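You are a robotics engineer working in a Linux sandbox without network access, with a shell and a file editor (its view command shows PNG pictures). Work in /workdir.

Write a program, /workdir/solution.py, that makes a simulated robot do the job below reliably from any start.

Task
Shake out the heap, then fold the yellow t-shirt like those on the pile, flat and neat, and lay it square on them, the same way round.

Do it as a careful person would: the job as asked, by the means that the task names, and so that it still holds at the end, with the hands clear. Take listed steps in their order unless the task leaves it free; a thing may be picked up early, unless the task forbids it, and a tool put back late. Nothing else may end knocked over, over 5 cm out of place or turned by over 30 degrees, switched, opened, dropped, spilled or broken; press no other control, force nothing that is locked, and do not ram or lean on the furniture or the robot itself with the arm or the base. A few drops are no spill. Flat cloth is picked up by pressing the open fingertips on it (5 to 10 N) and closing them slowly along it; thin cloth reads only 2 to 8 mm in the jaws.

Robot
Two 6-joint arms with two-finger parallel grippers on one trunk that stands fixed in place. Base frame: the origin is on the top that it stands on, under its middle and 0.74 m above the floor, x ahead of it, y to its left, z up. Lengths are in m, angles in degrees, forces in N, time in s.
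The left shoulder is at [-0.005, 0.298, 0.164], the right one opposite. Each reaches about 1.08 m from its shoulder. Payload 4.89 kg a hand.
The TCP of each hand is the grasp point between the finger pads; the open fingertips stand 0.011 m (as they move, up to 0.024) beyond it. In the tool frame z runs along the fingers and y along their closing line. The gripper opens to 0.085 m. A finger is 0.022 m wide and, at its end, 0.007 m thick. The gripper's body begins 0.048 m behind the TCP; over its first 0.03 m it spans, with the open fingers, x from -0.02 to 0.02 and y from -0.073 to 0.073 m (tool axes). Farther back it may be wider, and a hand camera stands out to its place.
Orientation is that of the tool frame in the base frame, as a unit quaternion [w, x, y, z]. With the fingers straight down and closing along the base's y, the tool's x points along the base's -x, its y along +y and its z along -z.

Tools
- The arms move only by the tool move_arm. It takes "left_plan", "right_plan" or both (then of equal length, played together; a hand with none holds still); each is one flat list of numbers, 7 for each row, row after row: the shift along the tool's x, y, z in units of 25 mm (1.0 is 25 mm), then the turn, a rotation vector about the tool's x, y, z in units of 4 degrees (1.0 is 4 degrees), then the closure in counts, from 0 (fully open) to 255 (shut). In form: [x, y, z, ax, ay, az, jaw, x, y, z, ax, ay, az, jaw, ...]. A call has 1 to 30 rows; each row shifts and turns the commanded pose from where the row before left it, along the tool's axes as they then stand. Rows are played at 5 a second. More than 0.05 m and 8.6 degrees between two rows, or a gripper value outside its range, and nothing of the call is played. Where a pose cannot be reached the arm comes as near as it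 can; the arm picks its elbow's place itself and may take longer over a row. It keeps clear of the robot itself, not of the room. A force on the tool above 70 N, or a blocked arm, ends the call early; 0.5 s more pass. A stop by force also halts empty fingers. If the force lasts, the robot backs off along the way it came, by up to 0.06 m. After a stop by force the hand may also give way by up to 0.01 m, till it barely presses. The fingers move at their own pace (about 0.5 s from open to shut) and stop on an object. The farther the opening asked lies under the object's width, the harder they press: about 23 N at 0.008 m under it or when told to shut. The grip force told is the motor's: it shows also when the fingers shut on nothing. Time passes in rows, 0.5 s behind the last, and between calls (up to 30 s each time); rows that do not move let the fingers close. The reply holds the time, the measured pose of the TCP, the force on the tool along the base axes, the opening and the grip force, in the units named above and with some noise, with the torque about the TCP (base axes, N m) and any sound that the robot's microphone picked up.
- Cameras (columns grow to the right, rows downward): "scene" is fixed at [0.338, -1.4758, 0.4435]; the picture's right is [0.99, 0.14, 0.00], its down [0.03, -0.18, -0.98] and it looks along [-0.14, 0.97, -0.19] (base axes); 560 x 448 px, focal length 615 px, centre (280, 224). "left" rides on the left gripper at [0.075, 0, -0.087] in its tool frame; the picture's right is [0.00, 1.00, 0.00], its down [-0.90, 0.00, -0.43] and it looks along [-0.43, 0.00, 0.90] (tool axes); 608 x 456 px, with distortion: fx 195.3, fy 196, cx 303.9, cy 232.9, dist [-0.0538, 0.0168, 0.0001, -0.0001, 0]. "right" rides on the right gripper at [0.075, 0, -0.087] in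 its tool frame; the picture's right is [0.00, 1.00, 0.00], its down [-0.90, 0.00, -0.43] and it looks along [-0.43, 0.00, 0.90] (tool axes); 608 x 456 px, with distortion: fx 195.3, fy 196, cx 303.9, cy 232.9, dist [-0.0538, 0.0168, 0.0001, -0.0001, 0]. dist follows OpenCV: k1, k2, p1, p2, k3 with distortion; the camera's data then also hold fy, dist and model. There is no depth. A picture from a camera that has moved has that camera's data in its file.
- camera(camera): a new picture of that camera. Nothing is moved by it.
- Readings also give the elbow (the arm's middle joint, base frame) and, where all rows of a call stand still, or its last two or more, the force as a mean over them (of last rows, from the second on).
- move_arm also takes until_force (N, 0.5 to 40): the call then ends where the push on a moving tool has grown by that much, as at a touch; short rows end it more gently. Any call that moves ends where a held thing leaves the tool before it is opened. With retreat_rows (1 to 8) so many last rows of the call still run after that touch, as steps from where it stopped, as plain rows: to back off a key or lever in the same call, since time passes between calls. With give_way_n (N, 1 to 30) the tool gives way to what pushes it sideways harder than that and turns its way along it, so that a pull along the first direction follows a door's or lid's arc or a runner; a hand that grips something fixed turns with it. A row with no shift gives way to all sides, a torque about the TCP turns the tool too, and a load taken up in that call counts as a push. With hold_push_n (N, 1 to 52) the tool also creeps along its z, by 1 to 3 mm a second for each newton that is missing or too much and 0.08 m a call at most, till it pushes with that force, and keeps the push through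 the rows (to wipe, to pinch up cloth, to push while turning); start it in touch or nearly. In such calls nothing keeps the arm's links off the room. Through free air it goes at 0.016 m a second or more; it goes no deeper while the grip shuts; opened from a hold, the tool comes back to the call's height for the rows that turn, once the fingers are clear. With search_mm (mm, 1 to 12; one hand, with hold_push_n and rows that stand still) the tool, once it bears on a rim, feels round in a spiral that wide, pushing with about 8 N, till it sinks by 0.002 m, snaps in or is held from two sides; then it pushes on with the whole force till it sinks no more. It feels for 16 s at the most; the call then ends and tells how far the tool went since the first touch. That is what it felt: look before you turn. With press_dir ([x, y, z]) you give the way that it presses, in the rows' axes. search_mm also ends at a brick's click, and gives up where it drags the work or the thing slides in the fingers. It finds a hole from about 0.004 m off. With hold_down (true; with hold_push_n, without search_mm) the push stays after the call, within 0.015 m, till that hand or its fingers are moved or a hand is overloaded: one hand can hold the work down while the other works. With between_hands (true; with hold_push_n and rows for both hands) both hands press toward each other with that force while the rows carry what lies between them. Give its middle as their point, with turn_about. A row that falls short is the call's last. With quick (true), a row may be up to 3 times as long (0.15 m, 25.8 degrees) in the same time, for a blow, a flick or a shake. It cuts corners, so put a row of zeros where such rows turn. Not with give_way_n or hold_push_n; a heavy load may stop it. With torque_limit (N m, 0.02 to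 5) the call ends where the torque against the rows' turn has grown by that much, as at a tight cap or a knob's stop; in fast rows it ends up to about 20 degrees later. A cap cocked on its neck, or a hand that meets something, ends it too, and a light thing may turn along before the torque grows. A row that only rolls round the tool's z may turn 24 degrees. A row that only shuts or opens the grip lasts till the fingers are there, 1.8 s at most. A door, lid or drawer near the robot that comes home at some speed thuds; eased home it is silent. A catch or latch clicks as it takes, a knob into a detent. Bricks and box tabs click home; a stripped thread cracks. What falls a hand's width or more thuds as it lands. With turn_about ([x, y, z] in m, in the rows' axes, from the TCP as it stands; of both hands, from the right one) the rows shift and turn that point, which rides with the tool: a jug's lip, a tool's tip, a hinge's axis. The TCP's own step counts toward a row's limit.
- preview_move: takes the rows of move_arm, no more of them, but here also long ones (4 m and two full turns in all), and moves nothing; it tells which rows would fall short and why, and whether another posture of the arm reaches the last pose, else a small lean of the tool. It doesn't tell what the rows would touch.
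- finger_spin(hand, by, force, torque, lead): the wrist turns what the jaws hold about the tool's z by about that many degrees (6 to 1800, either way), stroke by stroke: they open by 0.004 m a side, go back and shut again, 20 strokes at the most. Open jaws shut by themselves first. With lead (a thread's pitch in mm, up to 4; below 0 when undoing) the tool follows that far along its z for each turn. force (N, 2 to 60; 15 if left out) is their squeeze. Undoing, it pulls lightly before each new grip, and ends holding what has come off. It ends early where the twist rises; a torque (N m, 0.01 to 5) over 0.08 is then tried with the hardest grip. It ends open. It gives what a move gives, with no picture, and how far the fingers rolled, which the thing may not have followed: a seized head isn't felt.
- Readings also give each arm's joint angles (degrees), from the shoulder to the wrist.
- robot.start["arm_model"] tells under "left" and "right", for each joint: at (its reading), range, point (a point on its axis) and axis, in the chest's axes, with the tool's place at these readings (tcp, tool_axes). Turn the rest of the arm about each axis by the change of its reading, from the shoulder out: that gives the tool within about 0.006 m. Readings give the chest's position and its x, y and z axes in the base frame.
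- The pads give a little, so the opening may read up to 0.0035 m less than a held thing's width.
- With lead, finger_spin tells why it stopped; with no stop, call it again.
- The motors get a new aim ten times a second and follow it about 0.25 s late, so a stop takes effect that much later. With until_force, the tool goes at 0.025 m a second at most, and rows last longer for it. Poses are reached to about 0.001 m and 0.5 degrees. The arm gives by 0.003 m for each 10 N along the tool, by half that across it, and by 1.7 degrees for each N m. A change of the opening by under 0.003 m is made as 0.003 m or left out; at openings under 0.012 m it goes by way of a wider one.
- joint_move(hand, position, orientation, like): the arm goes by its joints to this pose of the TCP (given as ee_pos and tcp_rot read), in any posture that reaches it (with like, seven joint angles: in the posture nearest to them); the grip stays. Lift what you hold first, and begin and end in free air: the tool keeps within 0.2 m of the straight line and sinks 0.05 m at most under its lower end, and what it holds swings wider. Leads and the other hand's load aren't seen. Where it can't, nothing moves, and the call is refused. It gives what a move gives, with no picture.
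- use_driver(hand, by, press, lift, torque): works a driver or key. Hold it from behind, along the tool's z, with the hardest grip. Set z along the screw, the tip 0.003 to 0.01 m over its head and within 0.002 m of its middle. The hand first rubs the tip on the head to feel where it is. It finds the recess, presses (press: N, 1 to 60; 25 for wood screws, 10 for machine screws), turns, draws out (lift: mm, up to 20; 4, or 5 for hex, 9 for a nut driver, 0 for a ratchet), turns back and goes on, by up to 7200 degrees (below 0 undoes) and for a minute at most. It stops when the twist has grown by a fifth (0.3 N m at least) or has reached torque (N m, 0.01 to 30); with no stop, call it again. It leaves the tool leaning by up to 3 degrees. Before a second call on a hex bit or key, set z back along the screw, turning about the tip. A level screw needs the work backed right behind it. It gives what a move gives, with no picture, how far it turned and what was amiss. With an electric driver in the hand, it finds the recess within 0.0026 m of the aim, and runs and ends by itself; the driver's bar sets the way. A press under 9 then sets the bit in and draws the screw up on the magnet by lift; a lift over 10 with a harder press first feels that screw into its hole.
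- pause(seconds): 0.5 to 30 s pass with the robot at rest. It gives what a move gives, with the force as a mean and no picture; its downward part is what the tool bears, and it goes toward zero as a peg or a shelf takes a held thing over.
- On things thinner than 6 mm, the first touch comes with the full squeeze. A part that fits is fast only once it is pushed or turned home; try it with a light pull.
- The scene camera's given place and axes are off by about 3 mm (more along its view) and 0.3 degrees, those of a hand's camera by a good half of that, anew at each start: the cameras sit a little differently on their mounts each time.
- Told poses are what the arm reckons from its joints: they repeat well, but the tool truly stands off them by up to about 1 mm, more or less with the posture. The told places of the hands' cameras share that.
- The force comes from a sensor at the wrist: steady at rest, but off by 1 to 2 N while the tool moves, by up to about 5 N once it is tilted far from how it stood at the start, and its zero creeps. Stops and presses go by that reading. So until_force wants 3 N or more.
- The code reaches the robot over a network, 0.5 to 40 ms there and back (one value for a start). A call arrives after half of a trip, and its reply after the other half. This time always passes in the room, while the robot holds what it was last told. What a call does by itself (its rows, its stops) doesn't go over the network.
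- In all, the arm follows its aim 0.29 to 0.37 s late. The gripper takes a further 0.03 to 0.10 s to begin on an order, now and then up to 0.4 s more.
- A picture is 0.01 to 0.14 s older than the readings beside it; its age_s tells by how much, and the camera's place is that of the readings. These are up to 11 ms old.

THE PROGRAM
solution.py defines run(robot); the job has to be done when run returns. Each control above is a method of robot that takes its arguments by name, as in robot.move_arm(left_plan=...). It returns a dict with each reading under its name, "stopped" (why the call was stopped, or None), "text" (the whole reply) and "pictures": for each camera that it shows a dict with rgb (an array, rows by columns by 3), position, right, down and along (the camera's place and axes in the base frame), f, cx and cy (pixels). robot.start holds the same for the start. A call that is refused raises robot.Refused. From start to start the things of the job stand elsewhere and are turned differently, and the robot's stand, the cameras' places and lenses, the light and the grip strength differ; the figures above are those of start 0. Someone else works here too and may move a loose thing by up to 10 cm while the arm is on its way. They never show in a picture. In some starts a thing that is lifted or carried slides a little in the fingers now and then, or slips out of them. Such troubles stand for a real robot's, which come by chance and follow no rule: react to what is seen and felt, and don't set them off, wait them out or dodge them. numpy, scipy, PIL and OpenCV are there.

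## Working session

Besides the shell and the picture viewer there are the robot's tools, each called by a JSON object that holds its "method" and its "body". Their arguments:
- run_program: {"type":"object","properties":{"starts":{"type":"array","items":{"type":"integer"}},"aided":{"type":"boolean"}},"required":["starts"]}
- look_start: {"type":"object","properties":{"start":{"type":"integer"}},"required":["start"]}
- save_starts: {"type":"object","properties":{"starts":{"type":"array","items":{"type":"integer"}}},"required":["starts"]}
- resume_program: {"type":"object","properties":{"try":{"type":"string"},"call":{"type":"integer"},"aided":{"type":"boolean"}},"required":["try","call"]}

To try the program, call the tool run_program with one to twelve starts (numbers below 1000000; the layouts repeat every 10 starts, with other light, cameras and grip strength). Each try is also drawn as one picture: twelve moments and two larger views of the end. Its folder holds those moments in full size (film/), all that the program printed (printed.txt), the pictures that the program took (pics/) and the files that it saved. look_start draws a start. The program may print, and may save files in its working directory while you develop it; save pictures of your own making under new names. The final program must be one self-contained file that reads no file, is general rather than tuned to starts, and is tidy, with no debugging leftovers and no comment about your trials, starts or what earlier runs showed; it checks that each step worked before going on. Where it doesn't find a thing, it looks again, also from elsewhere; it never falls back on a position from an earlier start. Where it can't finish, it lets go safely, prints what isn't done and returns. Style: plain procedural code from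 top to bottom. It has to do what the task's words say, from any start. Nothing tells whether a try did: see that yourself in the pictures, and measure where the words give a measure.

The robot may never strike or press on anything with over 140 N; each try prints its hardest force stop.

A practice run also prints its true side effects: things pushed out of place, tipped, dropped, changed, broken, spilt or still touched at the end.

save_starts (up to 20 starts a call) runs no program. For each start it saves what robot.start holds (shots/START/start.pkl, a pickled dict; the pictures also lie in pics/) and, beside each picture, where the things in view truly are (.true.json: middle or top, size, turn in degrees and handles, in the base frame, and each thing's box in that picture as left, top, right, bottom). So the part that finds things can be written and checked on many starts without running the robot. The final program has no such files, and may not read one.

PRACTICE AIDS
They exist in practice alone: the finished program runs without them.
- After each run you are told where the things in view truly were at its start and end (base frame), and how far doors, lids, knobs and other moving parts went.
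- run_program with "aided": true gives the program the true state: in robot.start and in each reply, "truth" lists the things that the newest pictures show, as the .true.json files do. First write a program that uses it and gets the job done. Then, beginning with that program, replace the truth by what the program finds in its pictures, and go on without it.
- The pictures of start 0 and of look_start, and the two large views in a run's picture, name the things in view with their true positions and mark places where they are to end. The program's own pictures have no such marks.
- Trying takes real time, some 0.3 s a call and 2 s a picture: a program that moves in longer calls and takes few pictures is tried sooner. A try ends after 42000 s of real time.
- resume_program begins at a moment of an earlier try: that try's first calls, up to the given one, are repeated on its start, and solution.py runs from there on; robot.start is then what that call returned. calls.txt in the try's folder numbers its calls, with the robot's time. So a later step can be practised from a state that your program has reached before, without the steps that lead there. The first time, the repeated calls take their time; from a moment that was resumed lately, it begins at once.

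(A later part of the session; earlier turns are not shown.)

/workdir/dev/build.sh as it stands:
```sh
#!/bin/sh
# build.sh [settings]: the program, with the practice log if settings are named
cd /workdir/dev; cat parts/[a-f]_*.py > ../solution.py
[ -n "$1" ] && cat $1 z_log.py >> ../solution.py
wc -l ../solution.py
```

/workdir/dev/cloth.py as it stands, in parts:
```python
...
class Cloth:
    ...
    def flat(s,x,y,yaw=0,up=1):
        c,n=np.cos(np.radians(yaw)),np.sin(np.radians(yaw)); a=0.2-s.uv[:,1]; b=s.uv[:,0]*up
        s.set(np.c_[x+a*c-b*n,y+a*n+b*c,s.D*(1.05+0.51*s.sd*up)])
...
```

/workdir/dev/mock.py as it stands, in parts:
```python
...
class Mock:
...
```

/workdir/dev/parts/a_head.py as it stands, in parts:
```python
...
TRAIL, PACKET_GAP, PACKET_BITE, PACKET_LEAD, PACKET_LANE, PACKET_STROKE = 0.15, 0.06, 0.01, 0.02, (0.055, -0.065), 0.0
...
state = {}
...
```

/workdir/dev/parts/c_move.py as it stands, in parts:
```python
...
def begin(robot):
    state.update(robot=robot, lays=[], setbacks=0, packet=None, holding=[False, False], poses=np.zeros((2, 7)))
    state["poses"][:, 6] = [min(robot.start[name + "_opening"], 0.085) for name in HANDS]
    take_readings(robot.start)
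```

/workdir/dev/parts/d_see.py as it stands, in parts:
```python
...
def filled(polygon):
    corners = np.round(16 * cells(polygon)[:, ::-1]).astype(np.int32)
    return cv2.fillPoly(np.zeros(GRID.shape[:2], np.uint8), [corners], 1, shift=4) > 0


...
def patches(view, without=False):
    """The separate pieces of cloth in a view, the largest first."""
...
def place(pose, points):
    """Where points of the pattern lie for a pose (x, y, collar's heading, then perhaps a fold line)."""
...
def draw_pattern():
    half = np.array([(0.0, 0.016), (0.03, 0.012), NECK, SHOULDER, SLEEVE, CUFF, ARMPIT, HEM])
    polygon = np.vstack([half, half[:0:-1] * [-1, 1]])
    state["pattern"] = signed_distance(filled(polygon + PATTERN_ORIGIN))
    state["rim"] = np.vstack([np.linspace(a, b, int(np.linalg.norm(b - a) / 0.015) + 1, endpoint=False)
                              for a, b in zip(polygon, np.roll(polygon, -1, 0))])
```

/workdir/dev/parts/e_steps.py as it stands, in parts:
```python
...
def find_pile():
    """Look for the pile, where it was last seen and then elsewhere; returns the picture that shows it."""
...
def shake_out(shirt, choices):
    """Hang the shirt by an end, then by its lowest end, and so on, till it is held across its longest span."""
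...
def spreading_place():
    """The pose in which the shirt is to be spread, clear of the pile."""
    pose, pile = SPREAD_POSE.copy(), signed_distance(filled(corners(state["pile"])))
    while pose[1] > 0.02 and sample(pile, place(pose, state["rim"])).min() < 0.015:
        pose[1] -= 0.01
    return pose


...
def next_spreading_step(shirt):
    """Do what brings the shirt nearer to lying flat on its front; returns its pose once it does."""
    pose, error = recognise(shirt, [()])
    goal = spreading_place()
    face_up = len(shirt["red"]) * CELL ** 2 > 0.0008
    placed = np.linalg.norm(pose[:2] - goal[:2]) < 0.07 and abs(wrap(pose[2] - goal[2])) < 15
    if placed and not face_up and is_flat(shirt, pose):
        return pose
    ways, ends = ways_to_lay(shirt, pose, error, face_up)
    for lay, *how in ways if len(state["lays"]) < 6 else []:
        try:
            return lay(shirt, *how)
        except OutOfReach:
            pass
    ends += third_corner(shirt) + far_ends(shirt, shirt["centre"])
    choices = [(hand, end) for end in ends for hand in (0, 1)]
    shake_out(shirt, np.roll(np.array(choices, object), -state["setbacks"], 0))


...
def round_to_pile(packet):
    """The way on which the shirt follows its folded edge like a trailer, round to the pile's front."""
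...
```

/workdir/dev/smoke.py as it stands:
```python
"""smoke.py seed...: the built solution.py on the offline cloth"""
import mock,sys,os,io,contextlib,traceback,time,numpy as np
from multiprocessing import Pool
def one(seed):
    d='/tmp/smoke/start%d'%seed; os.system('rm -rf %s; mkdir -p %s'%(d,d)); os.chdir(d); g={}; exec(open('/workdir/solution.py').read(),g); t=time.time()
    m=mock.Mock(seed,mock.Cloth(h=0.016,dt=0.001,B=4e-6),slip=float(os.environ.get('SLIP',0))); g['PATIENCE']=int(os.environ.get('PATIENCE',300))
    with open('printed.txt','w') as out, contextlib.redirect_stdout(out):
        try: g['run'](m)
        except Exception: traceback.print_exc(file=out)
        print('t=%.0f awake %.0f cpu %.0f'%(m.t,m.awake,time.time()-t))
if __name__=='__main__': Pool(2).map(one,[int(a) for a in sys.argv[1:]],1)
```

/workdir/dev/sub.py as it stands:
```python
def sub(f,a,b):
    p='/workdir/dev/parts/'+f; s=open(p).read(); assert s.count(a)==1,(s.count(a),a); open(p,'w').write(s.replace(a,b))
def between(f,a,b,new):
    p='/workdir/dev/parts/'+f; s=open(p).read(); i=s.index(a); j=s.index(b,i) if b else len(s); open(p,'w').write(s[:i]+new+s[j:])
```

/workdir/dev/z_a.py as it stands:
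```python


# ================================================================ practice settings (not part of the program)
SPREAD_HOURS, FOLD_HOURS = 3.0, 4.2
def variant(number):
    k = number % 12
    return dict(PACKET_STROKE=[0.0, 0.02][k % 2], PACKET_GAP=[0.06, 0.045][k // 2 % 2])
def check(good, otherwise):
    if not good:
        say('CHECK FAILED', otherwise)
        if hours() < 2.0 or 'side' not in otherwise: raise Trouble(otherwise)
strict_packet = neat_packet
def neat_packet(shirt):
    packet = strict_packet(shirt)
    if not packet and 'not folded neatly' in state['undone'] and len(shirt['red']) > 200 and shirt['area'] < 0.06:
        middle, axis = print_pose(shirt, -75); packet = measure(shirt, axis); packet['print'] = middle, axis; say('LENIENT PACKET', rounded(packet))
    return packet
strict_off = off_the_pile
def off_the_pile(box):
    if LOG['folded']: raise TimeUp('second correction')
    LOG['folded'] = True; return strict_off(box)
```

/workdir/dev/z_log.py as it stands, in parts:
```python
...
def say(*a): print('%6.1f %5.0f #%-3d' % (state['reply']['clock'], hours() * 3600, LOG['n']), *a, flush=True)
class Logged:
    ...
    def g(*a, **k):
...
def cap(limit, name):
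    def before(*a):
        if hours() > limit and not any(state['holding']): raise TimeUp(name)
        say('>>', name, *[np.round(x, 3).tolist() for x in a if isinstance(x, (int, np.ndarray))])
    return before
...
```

```bash
cd /workdir/dev; cat > /tmp/ed.py <<'EOF'
from sub import *
sub('e_steps.py','''    shake_out(shirt, np.roll(np.array(choices, object), -state["setbacks"], 0))
''','''    first = state["setbacks"] % len(choices)
    shake_out(shirt, choices[first:] + choices[:first])
''')
EOF
python - < /tmp/ed.py
./build.sh z_a.py; time PATIENCE=400 timeout 570 python smoke.py 0 1; grep -v '|' /tmp/smoke/start0/printed.txt | grep -v truth | cut -c1-200 | tail -70;  grep -v '|' /tmp/smoke/start1/printed.txt | grep -v truth | cut -c1-200 | tail -70
```

```text
1212 ../solution.py
{'PACKET_STROKE': 0.0, 'PACKET_GAP': 0.06}
   2.0     4 #2      pile {'heading': 4.594, 'back': [0.022, 0.191], 'length': 0.207, 'width': 0.17, 'centre': [0.125, 0.2], 'ragged': 0.001, 'fill': 0.976}
   4.2     6 #4      fit [  0.124  -0.349 299.254] 115.3 mm red 180 area 0.0306
   4.2     8 #4      fit [ 0.296 -0.302 -0.025  0.783  0.003] 63.8 mm red 180 area 0.0306
   4.2     8 #4      hem None
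   4.2     8 #4      span 0.112
   4.2     8 #4      span 0.221
   4.2     8 #4      span 0.112
   4.2     8 #4   >> draw_out
  24.1    34 #25     span 0.327
  27.0    38 #28  >> draw_out
  43.1    59 #47     span 0.363
  46.0    61 #50  >> draw_out
  62.3    82 #69     span 0.355
  62.3    82 #69  >> spread_between_ends [0.39, 0.05]
  86.3   106 #102    fit [  0.455  -0.085 174.399] 54.4 mm red 402 area 0.0508
  86.3   107 #102    fit [  0.617  -0.326 263.491 179.6     0.002] 24.2 mm red 402 area 0.0508
  86.3   107 #102    hem None
  86.3   107 #102    span 0.220
  86.3   107 #102    span 0.422
  86.3   107 #102    span 0.220
  86.3   107 #102 >> draw_out
 104.6   125 #123    span 0.457
 104.6   125 #123 >> spread_between_ends [0.574, -0.04]
 128.0   146 #154    fit [  0.347  -0.245 211.508] 43.7 mm red 0 area 0.0884
 128.0   148 #154    fit [  0.469   0.019 117.462  40.591   0.186] 8.3 mm red 0 area 0.0884
 128.0   148 #154    hem None
 128.0   148 #154 >> lay_sideways [0.469, 0.019, 117.462, 40.591, 0.186] -1
 149.1   173 #176    fit [  0.411   0.075 103.513] 20.8 mm red 428 area 0.1143
 149.1   173 #176    hem [ 0.428  0.105 99.25 ]
Traceback (most recent call last):
  File "/workdir/dev/smoke.py", line 8, in one
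    try: g['run'](m)
         ~~~~~~~~^^^
  File "<string>", line 1210, in run
  File "<string>", line 1120, in run
  File "<string>", line 1093, in one_round
  File "<string>", line 909, in next_spreading_step
  File "<string>", line 1180, in g
  File "<string>", line 1192, in before
numpy._core._exceptions._UFuncOutputCastingError: Cannot cast ufunc 'multiply' output from dtype('float64') to dtype('bool') with casting rule 'same_kind'
t=149 awake 124 cpu 173
{'PACKET_STROKE': 0.02, 'PACKET_GAP': 0.06}
   2.0     3 #2      pile {'heading': -21.038, 'back': [0.019, 0.236], 'length': 0.209, 'width': 0.172, 'centre': [0.116, 0.199], 'ragged': 0.0, 'fill': 0.966}
   4.2     6 #4      fit [ 0.109 -0.061 56.032] 105.5 mm red 0 area 0.0331
   4.2     7 #4      fit [  -0.189   -0.221  173.816 -105.724   -0.202] 60.4 mm red 0 area 0.0331
   4.2     8 #4      hem None
   4.2     8 #4      span 0.121
   4.2     8 #4      span 0.233
   4.2     8 #4      span 0.121
   4.2     8 #4   >> draw_out
  23.5    29 #25     span 0.348
  26.4    33 #28  >> draw_out
  42.5    55 #47     span 0.384
  45.4    58 #50  >> draw_out
  61.7    79 #69     span 0.360
  61.7    79 #69  >> spread_between_ends [0.444, 0.04]
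      !! t=76.5 mast right (np.float64(-0.0007923725215112226), 'elbow', 'mast')
  84.9   108 #100    fit [  0.404  -0.102 178.576] 55.3 mm red 590 area 0.0679
  84.9   110 #100    fit [  0.52    0.051 117.518  42.286   0.148] 15.4 mm red 590 area 0.0679
  84.9   110 #100    hem None
  84.9   110 #100    span 0.213
  84.9   110 #100    span 0.409
  84.9   110 #100    span 0.213
  84.9   110 #100 >> draw_out
 101.2   128 #119    span 0.304
 104.1   131 #122 >> draw_out
 120.4   154 #141    span 0.384
 123.3   158 #144 >> draw_out
 139.4   181 #163    span 0.396
 139.4   181 #163 >> spread_between_ends [0.554, 0.018]
 164.3   215 #194    fit [  0.358  -0.175 190.571] 53.4 mm red 0 area 0.0749
 164.3   216 #194    fit [  0.387  -0.25  205.287 134.239   0.179] 13.4 mm red 0 area 0.0749
 164.3   216 #194    hem None
 164.3   216 #194    span 0.228
 164.3   216 #194    span 0.422
 164.3   216 #194    span 0.228
 164.3   216 #194 >> draw_out
 180.4   241 #213    span 0.409
 183.2   244 #216 >> draw_out
 200.2   266 #235    span 0.413
 203.0   269 #238 >> draw_out
 219.4   294 #257    span 0.390
 219.4   294 #257 >> spread_between_ends [0.436, 0.01]
      !! t=234.2 mast right (np.float64(-0.0004823054575042729), 'elbow', 'mast')
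 242.6   328 #288    fit [  0.421  -0.149 188.131] 64.7 mm red 0 area 0.0526
 242.6   330 #288    fit [ 0.582  0.08  96.868 -0.127  0.   ] 26.6 mm red 0 area 0.0526
 242.6   330 #288    hem None
 242.6   330 #288    span 0.212
 242.6   330 #288    span 0.414
 242.6   330 #288    span 0.212
 242.6   330 #288 >> draw_out
 261.3   360 #309    span 0.338
 264.2   363 #312 >> draw_out
 280.3   384 #331    span 0.340
 283.2   388 #334 >> draw_out
 299.5   413 #353    span 0.355
 299.5   413 #353 >> spread_between_ends [0.478, 0.046]
 322.3   450 #384    fit [  0.339  -0.095 178.603] 68.7 mm red 0 area 0.0603
 322.3   452 #384    fit [  0.499   0.032 117.772  61.671   0.162] 27.1 mm red 0 area 0.0603
 322.3   452 #384    hem None
 322.3   452 #384    span 0.198
 322.3   452 #384    span 0.354
 322.3   452 #384    span 0.198
 322.3   452 #384 >> draw_out
 339.2   484 #403    span 0.322
 342.1   490 #406 >> draw_out
 358.4   527 #425    span 0.313
 361.3   535 #428 >> draw_out
real	9m30.024s
user	0m0.637s
sys	0m0.145s
```

```bash
cd /workdir/dev; pkill -f smoke.py; sed -i 's/np.round(x, 3).tolist() for x in a if isinstance/np.round(x * 1.0, 3).tolist() for x in a if isinstance/' z_log.py
cat > smoke2.py <<'EOF'
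"""the built solution.py on the offline cloth, from a flat shirt"""
import mock,sys,os,io,contextlib,traceback,time,numpy as np
from multiprocessing import Pool
def one(seed):
    d='/tmp/smoke/start%d'%seed; os.system('rm -rf %s; mkdir -p %s'%(d,d)); os.chdir(d); g={}; exec(open('/workdir/solution.py').read(),g); t=time.time()
    cl=mock.Cloth(B=8e-6,dt=0.001); cl.flat(0.41,-0.095,102,[1,-1][seed%2]); m=mock.Mock(seed,cl,'keep'); g['PATIENCE']=200
    with open('printed.txt','w') as out, contextlib.redirect_stdout(out):
        try: g['run'](m)
        except Exception: traceback.print_exc(file=out)
        print('t=%.0f awake %.0f cpu %.0f'%(m.t,m.awake,time.time()-t))
if __name__=='__main__': Pool(2).map(one,[int(a) for a in sys.argv[1:]],1)
EOF
./build.sh z_a.py; time timeout 570 python smoke2.py 0 1; for k in 0 1; do grep -v '|' /tmp/smoke/start$k/printed.txt | grep -v truth | cut -c1-260 | tail -50; done
```

```text
1212 ../solution.py
{'PACKET_STROKE': 0.0, 'PACKET_GAP': 0.06}
   2.0     2 #2      pile {'heading': 4.219, 'back': [0.02, 0.192], 'length': 0.207, 'width': 0.17, 'centre': [0.123, 0.199], 'ragged': 0.001, 'fill': 0.978}
   4.0     3 #4      fit [  0.368   0.102 101.872] 5.1 mm red 937 area 0.1370
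   4.0     3 #4      hem [  0.367   0.111 101.716]
   4.0     3 #4   >> lay_by_hem [0.367, 0.111, 101.716] 1.0
  31.3    32 #30     fit [  0.369   0.095 101.46 ] 7.2 mm red 0 area 0.1340
  31.3    32 #30     flat False
  31.3    32 #30     hem [  0.369   0.107 101.411]
  31.3    32 #30  >> lay_sideways [0.369, 0.095, 101.46] 1.0
  55.0    58 #60     fit [  0.368   0.088 103.296] 6.1 mm red 0 area 0.1354
  55.0    58 #60     flat False
  55.0    58 #60     hem [  0.365   0.098 103.564]
  55.0    58 #60  >> lay_by_hem [0.365, 0.098, 103.564] 0.0
  79.0    85 #86     fit [  0.363   0.104 102.351] 8.2 mm red 0 area 0.1335
  79.0    85 #86     flat False
  79.0    85 #86     hem [  0.367   0.114 101.461]
  79.0    85 #86  >> lay_sideways [0.363, 0.104, 102.351] 1.0
 103.1   110 #116    fit [ 0.405  0.078 97.746] 33.6 mm red 0 area 0.1036
 103.1   110 #116    flat False
 103.1   110 #116    hem [ 0.429  0.136 92.112]
 103.1   110 #116 >> lay_by_hem [0.429, 0.136, 92.112] 0.0
 127.1   134 #142    fit [  0.367   0.106 101.635] 7.3 mm red 0 area 0.1341
 127.1   134 #142    flat False
 127.1   134 #142    hem [  0.373   0.116 100.423]
 127.1   134 #142 >> lay_sideways [0.367, 0.106, 101.635] 1.0
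 150.9   157 #172    fit [  0.38   0.09 102.94] 13.2 mm red 0 area 0.1282
 150.9   157 #172    flat False
 150.9   157 #172    hem [ 0.395  0.116 99.401]
 150.9   157 #172    span 0.245
 150.9   157 #172    span 0.478
 150.9   157 #172    span 0.245
 150.9   157 #172 >> draw_out
 167.8   174 #191    span 0.450
 167.8   174 #191 >> spread_between_ends [0.458, -0.05]
 190.9   199 #222    fit [  0.332  -0.224 213.29 ] 42.6 mm red 0 area 0.0919
 190.9   201 #222    fit [  0.432   0.039 123.582  48.905   0.213] 4.4 mm red 0 area 0.0919
 190.9   201 #222    hem None
 190.9   201 #222 >> lay_sideways [0.432, 0.039, 123.582, 48.905, 0.213] -1.0
Not done: the shirt is not spread out, not folded and not on the pile
 212.0   226 #252 end
t=212 awake 133 cpu 226
{'PACKET_STROKE': 0.02, 'PACKET_GAP': 0.06}
   2.0     2 #2      pile {'heading': -20.807, 'back': [0.015, 0.236], 'length': 0.209, 'width': 0.171, 'centre': [0.113, 0.199], 'ragged': 0.001, 'fill': 0.966}
   4.0     2 #4      fit [  0.364   0.099 102.155] 5.2 mm red 0 area 0.1366
   4.0     2 #4      flat False
   4.0     2 #4      hem [  0.361   0.108 102.282]
   4.0     2 #4   >> lay_by_hem [0.361, 0.108, 102.282] 0.0
  27.7    28 #30     fit [  0.367   0.104 101.699] 5.5 mm red 0 area 0.1359
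  27.7    28 #30     flat False
  27.7    28 #30     hem [  0.365   0.113 101.873]
  27.7    28 #30  >> lay_sideways [0.367, 0.104, 101.699] 1.0
  51.5    54 #60     fit [  0.375   0.089 100.774] 7.0 mm red 0 area 0.1345
  51.5    54 #60     flat False
  51.5    54 #60     hem [  0.374   0.101 100.355]
  51.5    54 #60  >> lay_by_hem [0.374, 0.101, 100.355] 0.0
  75.1    80 #86     fit [  0.362   0.105 102.632] 8.3 mm red 0 area 0.1340
  75.1    80 #86     flat True
  75.1    80 #86  >> fold_over [[0.183, -0.055], [0.325, -0.308]] [[0.403, -0.006], [0.383, -0.295]] 40.0
  91.1    97 #104 >> fold_over [[0.55, 0.011], [0.56, -0.258]] [[0.38, -0.032], [0.498, -0.273]] 40.0
 106.5   112 #122    strip {'heading': 104.457, 'back': [0.448, -0.307], 'length': 0.408, 'width': 0.164, 'centre': [0.397, -0.11], 'ragged': 0.004, 'fill': 0.965}
 106.5   112 #122 >> fold_over [[0.295, 0.037], [0.416, 0.068]] [[0.388, -0.323], [0.508, -0.292]] 32.0
 125.9   134 #140 LENIENT PACKET {'heading': -76.372, 'back': [0.401, -0.152], 'length': 0.236, 'width': 0.179, 'centre': [0.429, -0.267], 'ragged': 0.01, 'fill': 0.9}
 125.9   134 #140    packet {'heading': -76.372, 'back': [0.401, -0.152], 'length': 0.236, 'width': 0.179, 'centre': [0.429, -0.267], 'ragged': 0.01, 'fill': 0.9} True
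 128.2   134 #142    pile {'heading': -20.821, 'back': [0.015, 0.236], 'length': 0.209, 'width': 0.171, 'centre': [0.112, 0.199], 'ragged': 0.001, 'fill': 0.967}
 128.2   134 #142 >> draw_onto_pile
      !! t=144.5 mast right (np.float64(0.0023416504320683262), 'cam', 'bracket')
 151.7   166 #167    on pile ({'heading': -8.477, 'back': [-0.079, 0.265], 'length': 0.236, 'width': 0.179, 'centre': [0.037, 0.247], 'ragged': 0.01, 'fill': 0.9}, 'overhang 0.117')
 151.7   166 #167 >> draw_onto_pile
 151.7   167 #167 take TROUBLE the hands cannot get there
 184.0   211 #196    on pile ({'heading': -55.202, 'back': [0.028, 0.279], 'length': 0.236, 'width': 0.179, 'centre': [0.095, 0.182], 'ragged': 0.01, 'fill': 0.9}, 'overhang 0.100')
TIME UP before second correction
 184.0   212 #198 end
t=184 awake 112 cpu 212
real	3m48.149s
user	7m2.101s
sys	0m7.466s
```

```bash
cd /workdir/dev; cat > z_dry.py <<'EOF'


# ================================================================ practice: empty-handed rehearsal
SPREAD_HOURS, FOLD_HOURS = 1, 1
def variant(number): return dict(PACKET_STROKE=[0.0, 0.02][number % 2])
def has_cloth(hand): return state['poses'][hand, 6] < 0.005
def still_there(*a): return True
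def pretend(pose):
    mask = filled(place(pose, state['rim'])); none = mask & False
    return patches(dict(cloth=mask, red=none, blue=none, seen=~none))[0]
def run(robot):
    begin(robot); draw_pattern(); find_pile(); goal = spreading_place()
    def step(f, *a):
        try: f(*a)
        except (Trouble, robot.Refused) as e:
            say('FAILED', f, e); state['holding'] = [False, False]
    packet = dict(heading=goal[2] - 180, back=place(goal, [(0, 0.225)])[0], length=0.218, width=0.184)
    step(draw_onto_pile, None, packet, round_to_pile(packet))
    packet.update(centre=state['pile']['centre'], print=state['pile']['print'], back=state['pile']['back'], heading=state['pile']['heading'])
    step(packet_on_pile, packet)
    step(lay_by_hem, pretend(goal), goal, True)
    step(look, (0.41, -0.1))
    step(lay_by_hem, pretend(goal), goal, False)
    step(look, (0.41, -0.1))
EOF
./build.sh z_dry.py
```

```text
1215 ../solution.py
```

{"method": "run_program", "body": {"starts": [36,37,38,39,40,41], "aided": true}}

```text
start 36: the program ran to its end; ended at 81 s after 78 calls; force stops 0; side effects: none; picture: runs/009_start36/film.png
truly, at the start (base frame, m): yellow t-shirt middle [0.137, -0.201, 0.03], its own corners (two of the hem, then the upper outer ends) [[0.145, -0.272, 0.002], [0.139, -0.217, 0.001], [0.239, -0.165, 0.001], [0.062, -0.261, 0.001]], the middle of its top edge [0.164, -0.114, 0.004], 20% lying open
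truly, at the end (base frame, m): yellow t-shirt middle [0.137, -0.201, 0.03], its own corners (two of the hem, then the upper outer ends) [[0.145, -0.272, 0.002], [0.139, -0.217, 0.001], [0.239, -0.165, 0.001], [0.062, -0.261, 0.001]], the middle of its top edge [0.164, -0.114, 0.004], 20% lying open
by_hem/lay_down 22 | l [0.4959, 0.1484, 0.3174] F [0.1, 0.5, -0.6] 0.0000 | r [0.2359, 0.0861, 0.3164] F [0.4, 0.4, 1.1] 0.0000
  50.3   242 #42      lay_by_hem/lay_down 21 | l [0.5813, -0.2519, 0.0307] F [-0.5, 0.8, -0.1] 0.0000 | r [0.3152, -0.3098, 0.0327] F [0.2, 0.7, 0.4] 0.0000
  52.6   255 #46      lay_down/let_go 5 | l [0.5853, -0.2764, 0.0935] F [-0.7, 0.3, -0.5] 0.0160 | r [0.3208, -0.3349, 0.0948] F [0.2, 0.0, 0.2] 0.0160
  56.1   272 #51     truth {'name': 'yellow t-shirt', 'centre': [0.137, -0.201, 0.03], 'top_z': 0.098, 'own_corners': [[0.145, -0.272, 0.002], [0.139, -0.217, 0.001], [0.239, -0.165, 0.001], [0.062, -0.261, 0.001]], 'lies_open': 0.2, 'neck': [0.164, -0.114, 0.004]}
  56.1   272 #51  >> lay_by_hem [0.365, 0.11, 102.0] 0.0
  61.8   295 #53      take/pinch 4 | l [0.5827, -0.2687, 0.0224] F [-0.8, 0.1, 1.7] 0.0401 | r [0.3226, -0.3278, 0.0224] F [-1.5, -0.7, 5.0] 0.0401
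  64.3   308 #56      take/pinch 3 | l [0.5827, -0.2688, 0.0237] F [0.2, 0.5, 1.9] 0.0000 | r [0.3225, -0.3272, 0.0239] F [-0.5, 0.3, 2.6] 0.0000
  67.7   328 #59      lay_down/lift_and_shake 13 | l [0.5346, -0.0553, 0.493] F [0.2, -0.3, -0.6] 0.0000 | r [0.2788, -0.1142, 0.4943] F [-0.2, -0.4, 0.0] 0.0000
  71.9   355 #63      lay_by_hem/lay_down 17 | l [0.492, 0.1688, 0.4246] F [0.2, 0.0, 0.3] 0.0000 | r [0.2262, 0.1108, 0.4229] F [0.3, -0.1, -0.1] 0.0000
  76.0   380 #67      lay_by_hem/lay_down 16 | l [0.581, -0.2519, 0.0321] F [-0.2, -0.1, 0.2] 0.0000 | r [0.3172, -0.3084, 0.0332] F [0.1, 0.2, -0.1] 0.0000
  78.1   391 #71      lay_down/let_go 5 | l [0.5862, -0.2762, 0.0936] F [0.7, 0.0, -0.4] 0.0160 | r [0.3226, -0.3329, 0.0946] F [-0.1, 0.0, -0.2] 0.0160
  80.6   406 #76     truth {'name': 'yellow t-shirt', 'centre': [0.137, -0.201, 0.03], 'top_z': 0.098, 'own_corners': [[0.145, -0.272, 0.002], [0.139, -0.217, 0.001], [0.239, -0.165, 0.001], [0.062, -0.261, 0.001]], 'lies_open': 0.2, 'neck': [0.164, -0.114, 0.004]}
  80.6   407 #77     truth {'name': 'yellow t-shirt', 'centre': [0.137, -0.201, 0.03], 'top_z': 0.098, 'own_corners': [[0.145, -0.272, 0.002], [0.139, -0.217, 0.001], [0.239, -0.165, 0.001], [0.062, -0.261, 0.001]], 'lies_open': 0.2, 'neck': [0.164, -0.114, 0.004]}
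  80.6   409 #78     truth {'name': 'yellow t-shirt', 'centre': [0.137, -0.201, 0.03], 'top_z': 0.098, 'own_corners': [[0.145, -0.272, 0.002], [0.139, -0.217, 0.001], [0.239, -0.165, 0.001], [0.062, -0.261, 0.001]], 'lies_open': 0.2, 'neck': [0.164, -0.114, 0.004]}
  80.6   409 #78  end

start 37: the program ran to its end; ended at 83 s after 78 calls; force stops 0; side effects: none; picture: runs/009_start37/film.png
truly, at the start (base frame, m): yellow t-shirt middle [0.137, -0.201, 0.03], its own corners (two of the hem, then the upper outer ends) [[0.145, -0.272, 0.002], [0.139, -0.217, 0.001], [0.239, -0.165, 0.001], [0.062, -0.261, 0.001]], the middle of its top edge [0.164, -0.114, 0.004], 20% lying open
truly, at the end (base frame, m): yellow t-shirt middle [0.137, -0.201, 0.03], its own corners (two of the hem, then the upper outer ends) [[0.145, -0.272, 0.002], [0.139, -0.217, 0.001], [0.239, -0.165, 0.001], [0.062, -0.261, 0.001]], the middle of its top edge [0.164, -0.114, 0.004], 20% lying open
by_hem/lay_down 22 | l [0.4964, 0.1481, 0.3173] F [0.2, 0.1, -0.5] 0.0000 | r [0.2354, 0.0867, 0.3177] F [-0.6, 0.0, -1.7] 0.0000
  51.7   247 #42      lay_by_hem/lay_down 21 | l [0.5824, -0.2527, 0.0304] F [-0.3, 0.1, 0.4] 0.0000 | r [0.3151, -0.31, 0.0313] F [-0.5, 0.1, 0.5] 0.0000
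  53.8   261 #46      lay_down/let_go 5 | l [0.5845, -0.2772, 0.0933] F [0.2, 0.1, -0.3] 0.0161 | r [0.3207, -0.3351, 0.0941] F [-0.3, 0.1, 0.2] 0.0161
  57.4   276 #51     truth {'name': 'yellow t-shirt', 'centre': [0.137, -0.201, 0.03], 'top_z': 0.098, 'own_corners': [[0.145, -0.272, 0.002], [0.139, -0.217, 0.001], [0.239, -0.165, 0.001], [0.062, -0.261, 0.001]], 'lies_open': 0.2, 'neck': [0.164, -0.114, 0.004]}
  57.4   276 #51  >> lay_by_hem [0.365, 0.11, 102.0] 0.0
  64.8   302 #53      take/pinch 4 | l [0.5828, -0.2691, 0.0221] F [1.5, -0.4, 3.7] 0.0403 | r [0.3225, -0.3274, 0.0226] F [-1.1, 0.5, 3.8] 0.0399
  66.5   310 #56      take/pinch 3 | l [0.5823, -0.2685, 0.0236] F [-0.9, 1.0, 4.4] 0.0000 | r [0.3225, -0.3278, 0.0241] F [-1.5, 0.4, 4.2] 0.0000
  70.1   330 #59      lay_down/lift_and_shake 13 | l [0.5353, -0.0571, 0.4931] F [0.0, 0.3, -0.6] 0.0000 | r [0.2791, -0.1122, 0.4933] F [-0.7, -0.3, -0.9] 0.0000
  74.3   355 #63      lay_by_hem/lay_down 17 | l [0.4917, 0.1683, 0.4232] F [0.1, 0.0, 0.0] 0.0000 | r [0.2265, 0.1104, 0.4231] F [-0.4, 0.0, 0.8] 0.0000
  78.3   378 #67      lay_by_hem/lay_down 16 | l [0.5826, -0.2524, 0.0327] F [0.3, 0.3, -0.1] 0.0000 | r [0.3145, -0.3107, 0.0339] F [-0.4, 0.0, 0.1] 0.0000
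  80.5   390 #71      lay_down/let_go 5 | l [0.5878, -0.2763, 0.095] F [-0.4, 0.1, 0.2] 0.0161 | r [0.3201, -0.335, 0.0961] F [-0.4, -0.9, -0.6] 0.0161
  82.9   404 #76     truth {'name': 'yellow t-shirt', 'centre': [0.137, -0.201, 0.03], 'top_z': 0.098, 'own_corners': [[0.145, -0.272, 0.002], [0.139, -0.217, 0.001], [0.239, -0.165, 0.001], [0.062, -0.261, 0.001]], 'lies_open': 0.2, 'neck': [0.164, -0.114, 0.004]}
  82.9   406 #77     truth {'name': 'yellow t-shirt', 'centre': [0.137, -0.201, 0.03], 'top_z': 0.098, 'own_corners': [[0.145, -0.272, 0.002], [0.139, -0.217, 0.001], [0.239, -0.165, 0.001], [0.062, -0.261, 0.001]], 'lies_open': 0.2, 'neck': [0.164, -0.114, 0.004]}
  82.9   407 #78     truth {'name': 'yellow t-shirt', 'centre': [0.137, -0.201, 0.03], 'top_z': 0.098, 'own_corners': [[0.145, -0.272, 0.002], [0.139, -0.217, 0.001], [0.239, -0.165, 0.001], [0.062, -0.261, 0.001]], 'lies_open': 0.2, 'neck': [0.164, -0.114, 0.004]}
  82.9   407 #78  end

start 38: the program ran to its end; ended at 78 s after 78 calls; force stops 0; side effects: none; picture: runs/009_start38/film.png
truly, at the start (base frame, m): yellow t-shirt middle [0.137, -0.201, 0.03], its own corners (two of the hem, then the upper outer ends) [[0.145, -0.272, 0.002], [0.139, -0.217, 0.001], [0.239, -0.165, 0.001], [0.062, -0.261, 0.001]], the middle of its top edge [0.164, -0.114, 0.004], 20% lying open
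truly, at the end (base frame, m): yellow t-shirt middle [0.137, -0.201, 0.03], its own corners (two of the hem, then the upper outer ends) [[0.145, -0.272, 0.002], [0.139, -0.217, 0.001], [0.239, -0.165, 0.001], [0.062, -0.261, 0.001]], the middle of its top edge [0.164, -0.114, 0.004], 20% lying open
_by_hem/lay_down 22 | l [0.4978, 0.1477, 0.318] F [-0.5, 0.0, -0.3] 0.0000 | r [0.235, 0.0853, 0.316] F [0.8, -0.1, -0.3] 0.0000
  49.2   236 #42      lay_by_hem/lay_down 21 | l [0.579, -0.251, 0.0296] F [-0.5, 0.4, 0.5] 0.0000 | r [0.3165, -0.3086, 0.0319] F [-0.4, -0.5, 0.3] 0.0000
  51.3   248 #46      lay_down/let_go 5 | l [0.5832, -0.2754, 0.0925] F [0.0, 0.1, 0.4] 0.0160 | r [0.322, -0.3332, 0.0947] F [0.5, -0.4, -0.4] 0.0160
  54.8   267 #51     truth {'name': 'yellow t-shirt', 'centre': [0.137, -0.201, 0.03], 'top_z': 0.098, 'own_corners': [[0.145, -0.272, 0.002], [0.139, -0.217, 0.001], [0.239, -0.165, 0.001], [0.062, -0.261, 0.001]], 'lies_open': 0.2, 'neck': [0.164, -0.114, 0.004]}
  54.8   267 #51  >> lay_by_hem [0.365, 0.11, 102.0] 0.0
  60.4   287 #53      take/pinch 4 | l [0.5831, -0.2691, 0.0222] F [-0.2, -0.4, 1.9] 0.0404 | r [0.3226, -0.3272, 0.0228] F [-0.7, 1.2, 3.3] 0.0400
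  62.3   299 #56      take/pinch 3 | l [0.5831, -0.2686, 0.0239] F [-1.1, -0.8, 2.1] 0.0000 | r [0.3225, -0.3272, 0.0243] F [-0.5, 0.1, 2.5] 0.0000
  65.7   315 #59      lay_down/lift_and_shake 13 | l [0.5347, -0.0544, 0.4938] F [-0.6, 0.2, -0.4] 0.0000 | r [0.2763, -0.1143, 0.4946] F [0.2, -0.2, -0.4] 0.0000
  69.9   340 #63      lay_by_hem/lay_down 17 | l [0.4915, 0.1681, 0.4236] F [-0.4, 0.6, 0.9] 0.0000 | r [0.2265, 0.1116, 0.424] F [0.1, -0.3, 0.5] 0.0000
  73.9   362 #67      lay_by_hem/lay_down 16 | l [0.5797, -0.2517, 0.0313] F [-0.4, 0.3, 0.2] 0.0000 | r [0.3143, -0.3106, 0.0327] F [0.5, 0.8, 0.3] 0.0000
  76.0   375 #71      lay_down/let_go 5 | l [0.5852, -0.2757, 0.0942] F [-0.1, 0.3, -0.5] 0.0160 | r [0.3199, -0.335, 0.0948] F [0.4, -0.4, 0.5] 0.0160
  78.2   389 #76     truth {'name': 'yellow t-shirt', 'centre': [0.137, -0.201, 0.03], 'top_z': 0.098, 'own_corners': [[0.145, -0.272, 0.002], [0.139, -0.217, 0.001], [0.239, -0.165, 0.001], [0.062, -0.261, 0.001]], 'lies_open': 0.2, 'neck': [0.164, -0.114, 0.004]}
  78.2   390 #77     truth {'name': 'yellow t-shirt', 'centre': [0.137, -0.201, 0.03], 'top_z': 0.098, 'own_corners': [[0.145, -0.272, 0.002], [0.139, -0.217, 0.001], [0.239, -0.165, 0.001], [0.062, -0.261, 0.001]], 'lies_open': 0.2, 'neck': [0.164, -0.114, 0.004]}
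  78.2   392 #78     truth {'name': 'yellow t-shirt', 'centre': [0.137, -0.201, 0.03], 'top_z': 0.098, 'own_corners': [[0.145, -0.272, 0.002], [0.139, -0.217, 0.001], [0.239, -0.165, 0.001], [0.062, -0.261, 0.001]], 'lies_open': 0.2, 'neck': [0.164, -0.114, 0.004]}
  78.2   392 #78  end

start 39: the program ran to its end; ended at 83 s after 78 calls; force stops 0; side effects: none; picture: runs/009_start39/film.png
truly, at the start (base frame, m): yellow t-shirt middle [0.137, -0.201, 0.03], its own corners (two of the hem, then the upper outer ends) [[0.145, -0.272, 0.002], [0.139, -0.217, 0.001], [0.239, -0.165, 0.001], [0.062, -0.261, 0.001]], the middle of its top edge [0.164, -0.114, 0.004], 20% lying open
truly, at the end (base frame, m): yellow t-shirt middle [0.137, -0.201, 0.03], its own corners (two of the hem, then the upper outer ends) [[0.145, -0.272, 0.002], [0.139, -0.217, 0.001], [0.239, -0.165, 0.001], [0.062, -0.261, 0.001]], the middle of its top edge [0.164, -0.114, 0.004], 20% lying open
down 22 | l [0.4966, 0.1485, 0.3176] F [-0.6, -1.2, 0.2] 0.0000 | r [0.2346, 0.0863, 0.3164] F [-1.1, -0.6, -0.7] 0.0000
  52.0   255 #42      lay_by_hem/lay_down 21 | l [0.5825, -0.2529, 0.0308] F [-0.2, -0.8, 0.3] 0.0000 | r [0.3164, -0.3098, 0.032] F [-0.4, 0.2, -0.3] 0.0000
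  54.2   268 #46      lay_down/let_go 5 | l [0.5849, -0.2772, 0.0932] F [-0.3, -1.1, -0.1] 0.0160 | r [0.3218, -0.3341, 0.0944] F [-0.7, 0.0, -0.4] 0.0160
  57.8   287 #51     truth {'name': 'yellow t-shirt', 'centre': [0.137, -0.201, 0.03], 'top_z': 0.098, 'own_corners': [[0.145, -0.272, 0.002], [0.139, -0.217, 0.001], [0.239, -0.165, 0.001], [0.062, -0.261, 0.001]], 'lies_open': 0.2, 'neck': [0.164, -0.114, 0.004]}
  57.8   287 #51  >> lay_by_hem [0.365, 0.11, 102.0] 0.0
  63.7   309 #53      take/pinch 4 | l [0.5833, -0.269, 0.0229] F [-0.8, -1.4, 2.9] 0.0401 | r [0.3229, -0.3272, 0.0227] F [-1.2, 0.0, 4.5] 0.0401
  66.1   323 #56      take/pinch 3 | l [0.5831, -0.2687, 0.0239] F [-0.2, 0.0, 2.8] 0.0000 | r [0.3227, -0.3269, 0.0243] F [-0.8, 0.0, 3.8] 0.0000
  69.5   343 #59      lay_down/lift_and_shake 13 | l [0.534, -0.0547, 0.4935] F [-1.2, -1.4, -0.4] 0.0000 | r [0.279, -0.1136, 0.4946] F [-0.2, -0.3, -0.5] 0.0000
  73.8   369 #63      lay_by_hem/lay_down 17 | l [0.4912, 0.1682, 0.4236] F [-0.1, -1.3, 0.3] 0.0000 | r [0.2262, 0.11, 0.4231] F [0.0, 0.7, 0.0] 0.0000
  77.9   394 #67      lay_by_hem/lay_down 16 | l [0.5834, -0.2535, 0.0325] F [-0.5, -0.4, 0.0] 0.0000 | r [0.3145, -0.3092, 0.0329] F [0.3, 0.1, -0.1] 0.0000
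  80.0   406 #71      lay_down/let_go 5 | l [0.5882, -0.2762, 0.0952] F [-0.6, -0.7, -0.9] 0.0160 | r [0.3207, -0.3338, 0.0952] F [-0.1, 0.0, -0.4] 0.0160
  82.4   420 #76     truth {'name': 'yellow t-shirt', 'centre': [0.137, -0.201, 0.03], 'top_z': 0.098, 'own_corners': [[0.145, -0.272, 0.002], [0.139, -0.217, 0.001], [0.239, -0.165, 0.001], [0.062, -0.261, 0.001]], 'lies_open': 0.2, 'neck': [0.164, -0.114, 0.004]}
  82.4   421 #77     truth {'name': 'yellow t-shirt', 'centre': [0.137, -0.201, 0.03], 'top_z': 0.098, 'own_corners': [[0.145, -0.272, 0.002], [0.139, -0.217, 0.001], [0.239, -0.165, 0.001], [0.062, -0.261, 0.001]], 'lies_open': 0.2, 'neck': [0.164, -0.114, 0.004]}
  82.4   423 #78     truth {'name': 'yellow t-shirt', 'centre': [0.137, -0.201, 0.03], 'top_z': 0.098, 'own_corners': [[0.145, -0.272, 0.002], [0.139, -0.217, 0.001], [0.239, -0.165, 0.001], [0.062, -0.261, 0.001]], 'lies_open': 0.2, 'neck': [0.164, -0.114, 0.004]}
  82.4   423 #78  end

start 40: the program ran to its end; ended at 79 s after 78 calls; force stops 1, the hardest at 70 N; side effects: none; picture: runs/009_start40/film.png
truly, at the start (base frame, m): yellow t-shirt middle [0.166, -0.209, 0.03], its own corners (two of the hem, then the upper outer ends) [[0.203, -0.225, 0.001], [0.151, -0.228, 0.001], [0.053, -0.229, 0.001], [0.206, -0.15, 0.001]], the middle of its top edge [0.147, -0.223, 0.046], 20% lying open
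truly, at the end (base frame, m): yellow t-shirt middle [0.166, -0.209, 0.03], its own corners (two of the hem, then the upper outer ends) [[0.203, -0.225, 0.001], [0.151, -0.228, 0.001], [0.053, -0.229, 0.001], [0.206, -0.15, 0.001]], the middle of its top edge [0.147, -0.223, 0.046], 20% lying open
28, 0.001], [0.053, -0.229, 0.001], [0.206, -0.15, 0.001]], 'lies_open': 0.2, 'neck': [0.147, -0.223, 0.046]}
  54.7   264 #51  >> lay_by_hem [0.365, 0.11, 102.0] 0.0
  58.9   278 #52      take/travel 7 | l [0.582, -0.2677, 0.1023] F [-0.1, 0.6, -0.5] 0.0405 | r [0.322, -0.3275, 0.1018] F [-0.6, 0.2, 0.1] 0.0400 stops so far: 1, the hardest at 70 N
  60.4   284 #53      take/pinch 4 | l [0.5831, -0.2695, 0.0227] F [-1.3, 1.2, 3.0] 0.0408 | r [0.323, -0.3274, 0.0231] F [-0.6, 0.0, 3.6] 0.0400 stops so far: 1, the hardest at 70 N
  62.4   297 #56      take/pinch 3 | l [0.5829, -0.2692, 0.0241] F [-0.8, 0.1, 3.3] 0.0000 | r [0.3226, -0.3271, 0.0242] F [-1.2, -0.2, 1.5] 0.0000 stops so far: 1, the hardest at 70 N
  65.8   313 #59      lay_down/lift_and_shake 13 | l [0.5343, -0.055, 0.4928] F [-0.3, 0.0, -0.2] 0.0000 | r [0.2787, -0.1139, 0.4949] F [-0.8, -0.1, -0.3] 0.0000 stops so far: 1, the hardest at 70 N
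  70.0   336 #63      lay_by_hem/lay_down 17 | l [0.4912, 0.1685, 0.4236] F [-0.2, 0.5, -0.1] 0.0000 | r [0.2263, 0.1104, 0.4235] F [-0.3, -0.1, 0.4] 0.0000 stops so far: 1, the hardest at 70 N
  74.1   358 #67      lay_by_hem/lay_down 16 | l [0.5826, -0.2523, 0.0311] F [-0.1, 0.6, 0.3] 0.0000 | r [0.3147, -0.3078, 0.0316] F [-0.6, 0.5, 0.4] 0.0000 stops so far: 1, the hardest at 70 N
  76.2   370 #71      lay_down/let_go 5 | l [0.5873, -0.2762, 0.0933] F [0.1, 0.3, -0.8] 0.0160 | r [0.3197, -0.3321, 0.0935] F [-0.5, -0.3, -0.5] 0.0160 stops so far: 1, the hardest at 70 N
  78.6   384 #75      look/travel 7 | l [0.4631, -0.0975, 0.42] F [-0.4, 0.6, -0.5] 0.0848 | r [0.4218, -0.5402, 0.3019] F [-0.8, 0.3, -0.4] 0.0400 stops so far: 1, the hardest at 70 N
  78.6   385 #76     truth {'name': 'yellow t-shirt', 'centre': [0.166, -0.209, 0.03], 'top_z': 0.097, 'own_corners': [[0.203, -0.225, 0.001], [0.151, -0.228, 0.001], [0.053, -0.229, 0.001], [0.206, -0.15, 0.001]], 'lies_open': 0.2, 'neck': [0.147, -0.223, 0.046]}
  78.6   387 #77     truth {'name': 'yellow t-shirt', 'centre': [0.166, -0.209, 0.03], 'top_z': 0.097, 'own_corners': [[0.203, -0.225, 0.001], [0.151, -0.228, 0.001], [0.053, -0.229, 0.001], [0.206, -0.15, 0.001]], 'lies_open': 0.2, 'neck': [0.147, -0.223, 0.046]}
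  78.6   389 #78     truth {'name': 'yellow t-shirt', 'centre': [0.166, -0.209, 0.03], 'top_z': 0.097, 'own_corners': [[0.203, -0.225, 0.001], [0.151, -0.228, 0.001], [0.053, -0.229, 0.001], [0.206, -0.15, 0.001]], 'lies_open': 0.2, 'neck': [0.147, -0.223, 0.046]}
  78.6   389 #78  end

start 41: the program ran to its end; ended at 80 s after 78 calls; force stops 0; side effects: none; picture: runs/009_start41/film.png
truly, at the start (base frame, m): yellow t-shirt middle [0.166, -0.209, 0.03], its own corners (two of the hem, then the upper outer ends) [[0.203, -0.225, 0.001], [0.151, -0.228, 0.001], [0.053, -0.229, 0.001], [0.206, -0.15, 0.001]], the middle of its top edge [0.147, -0.223, 0.046], 20% lying open
truly, at the end (base frame, m): yellow t-shirt middle [0.166, -0.209, 0.03], its own corners (two of the hem, then the upper outer ends) [[0.203, -0.225, 0.001], [0.151, -0.228, 0.001], [0.053, -0.229, 0.001], [0.206, -0.15, 0.001]], the middle of its top edge [0.147, -0.223, 0.046], 20% lying open
38      lay_by_hem/lay_down 22 | l [0.4956, 0.1479, 0.3175] F [0.2, -0.2, -0.4] 0.0000 | r [0.2363, 0.0863, 0.3164] F [0.2, -0.1, -0.1] 0.0000
  50.4   228 #42      lay_by_hem/lay_down 21 | l [0.5804, -0.2526, 0.0311] F [0.8, 0.4, 0.3] 0.0000 | r [0.3155, -0.3097, 0.032] F [0.5, -0.2, 0.5] 0.0000
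  52.5   240 #46      lay_down/let_go 5 | l [0.5841, -0.2769, 0.0933] F [0.2, 0.2, -0.1] 0.0160 | r [0.3201, -0.3348, 0.095] F [0.3, -0.3, -0.5] 0.0160
  56.0   258 #51     truth {'name': 'yellow t-shirt', 'centre': [0.166, -0.209, 0.03], 'top_z': 0.097, 'own_corners': [[0.203, -0.225, 0.001], [0.151, -0.228, 0.001], [0.053, -0.229, 0.001], [0.206, -0.15, 0.001]], 'lies_open': 0.2, 'neck': [0.147, -0.223, 0.046]}
  56.0   258 #51  >> lay_by_hem [0.365, 0.11, 102.0] 0.0
  61.8   279 #53      take/pinch 4 | l [0.5827, -0.2689, 0.0231] F [-0.4, 0.6, 4.3] 0.0403 | r [0.3222, -0.3265, 0.0227] F [0.2, -0.6, 2.0] 0.0400
  64.1   293 #56      take/pinch 3 | l [0.5831, -0.2686, 0.0245] F [0.3, 0.6, 2.9] 0.0000 | r [0.3222, -0.3267, 0.0243] F [-0.2, 0.1, 0.5] 0.0000
  67.5   308 #59      lay_down/lift_and_shake 13 | l [0.5355, -0.054, 0.493] F [0.3, 0.1, -0.1] 0.0000 | r [0.2782, -0.1151, 0.4954] F [0.7, 0.7, 0.0] 0.0000
  71.8   329 #63      lay_by_hem/lay_down 17 | l [0.4903, 0.1675, 0.4248] F [0.2, 0.2, 0.8] 0.0000 | r [0.2268, 0.1116, 0.423] F [0.6, -0.2, 0.4] 0.0000
  75.8   351 #67      lay_by_hem/lay_down 16 | l [0.5812, -0.2534, 0.0334] F [-0.3, -0.1, 0.5] 0.0000 | r [0.3153, -0.307, 0.031] F [0.4, -0.3, -0.1] 0.0000
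  77.9   364 #71      lay_down/let_go 5 | l [0.5867, -0.2762, 0.0952] F [0.1, 0.0, 0.5] 0.0160 | r [0.3202, -0.3317, 0.0935] F [0.3, 0.1, 0.0] 0.0160
  80.3   378 #76     truth {'name': 'yellow t-shirt', 'centre': [0.166, -0.209, 0.03], 'top_z': 0.097, 'own_corners': [[0.203, -0.225, 0.001], [0.151, -0.228, 0.001], [0.053, -0.229, 0.001], [0.206, -0.15, 0.001]], 'lies_open': 0.2, 'neck': [0.147, -0.223, 0.046]}
  80.3   379 #77     truth {'name': 'yellow t-shirt', 'centre': [0.166, -0.209, 0.03], 'top_z': 0.097, 'own_corners': [[0.203, -0.225, 0.001], [0.151, -0.228, 0.001], [0.053, -0.229, 0.001], [0.206, -0.15, 0.001]], 'lies_open': 0.2, 'neck': [0.147, -0.223, 0.046]}
  80.3   380 #78     truth {'name': 'yellow t-shirt', 'centre': [0.166, -0.209, 0.03], 'top_z': 0.097, 'own_corners': [[0.203, -0.225, 0.001], [0.151, -0.228, 0.001], [0.053, -0.229, 0.001], [0.206, -0.15, 0.001]], 'lies_open': 0.2, 'neck': [0.147, -0.223, 0.046]}
  80.3   380 #78  end
```

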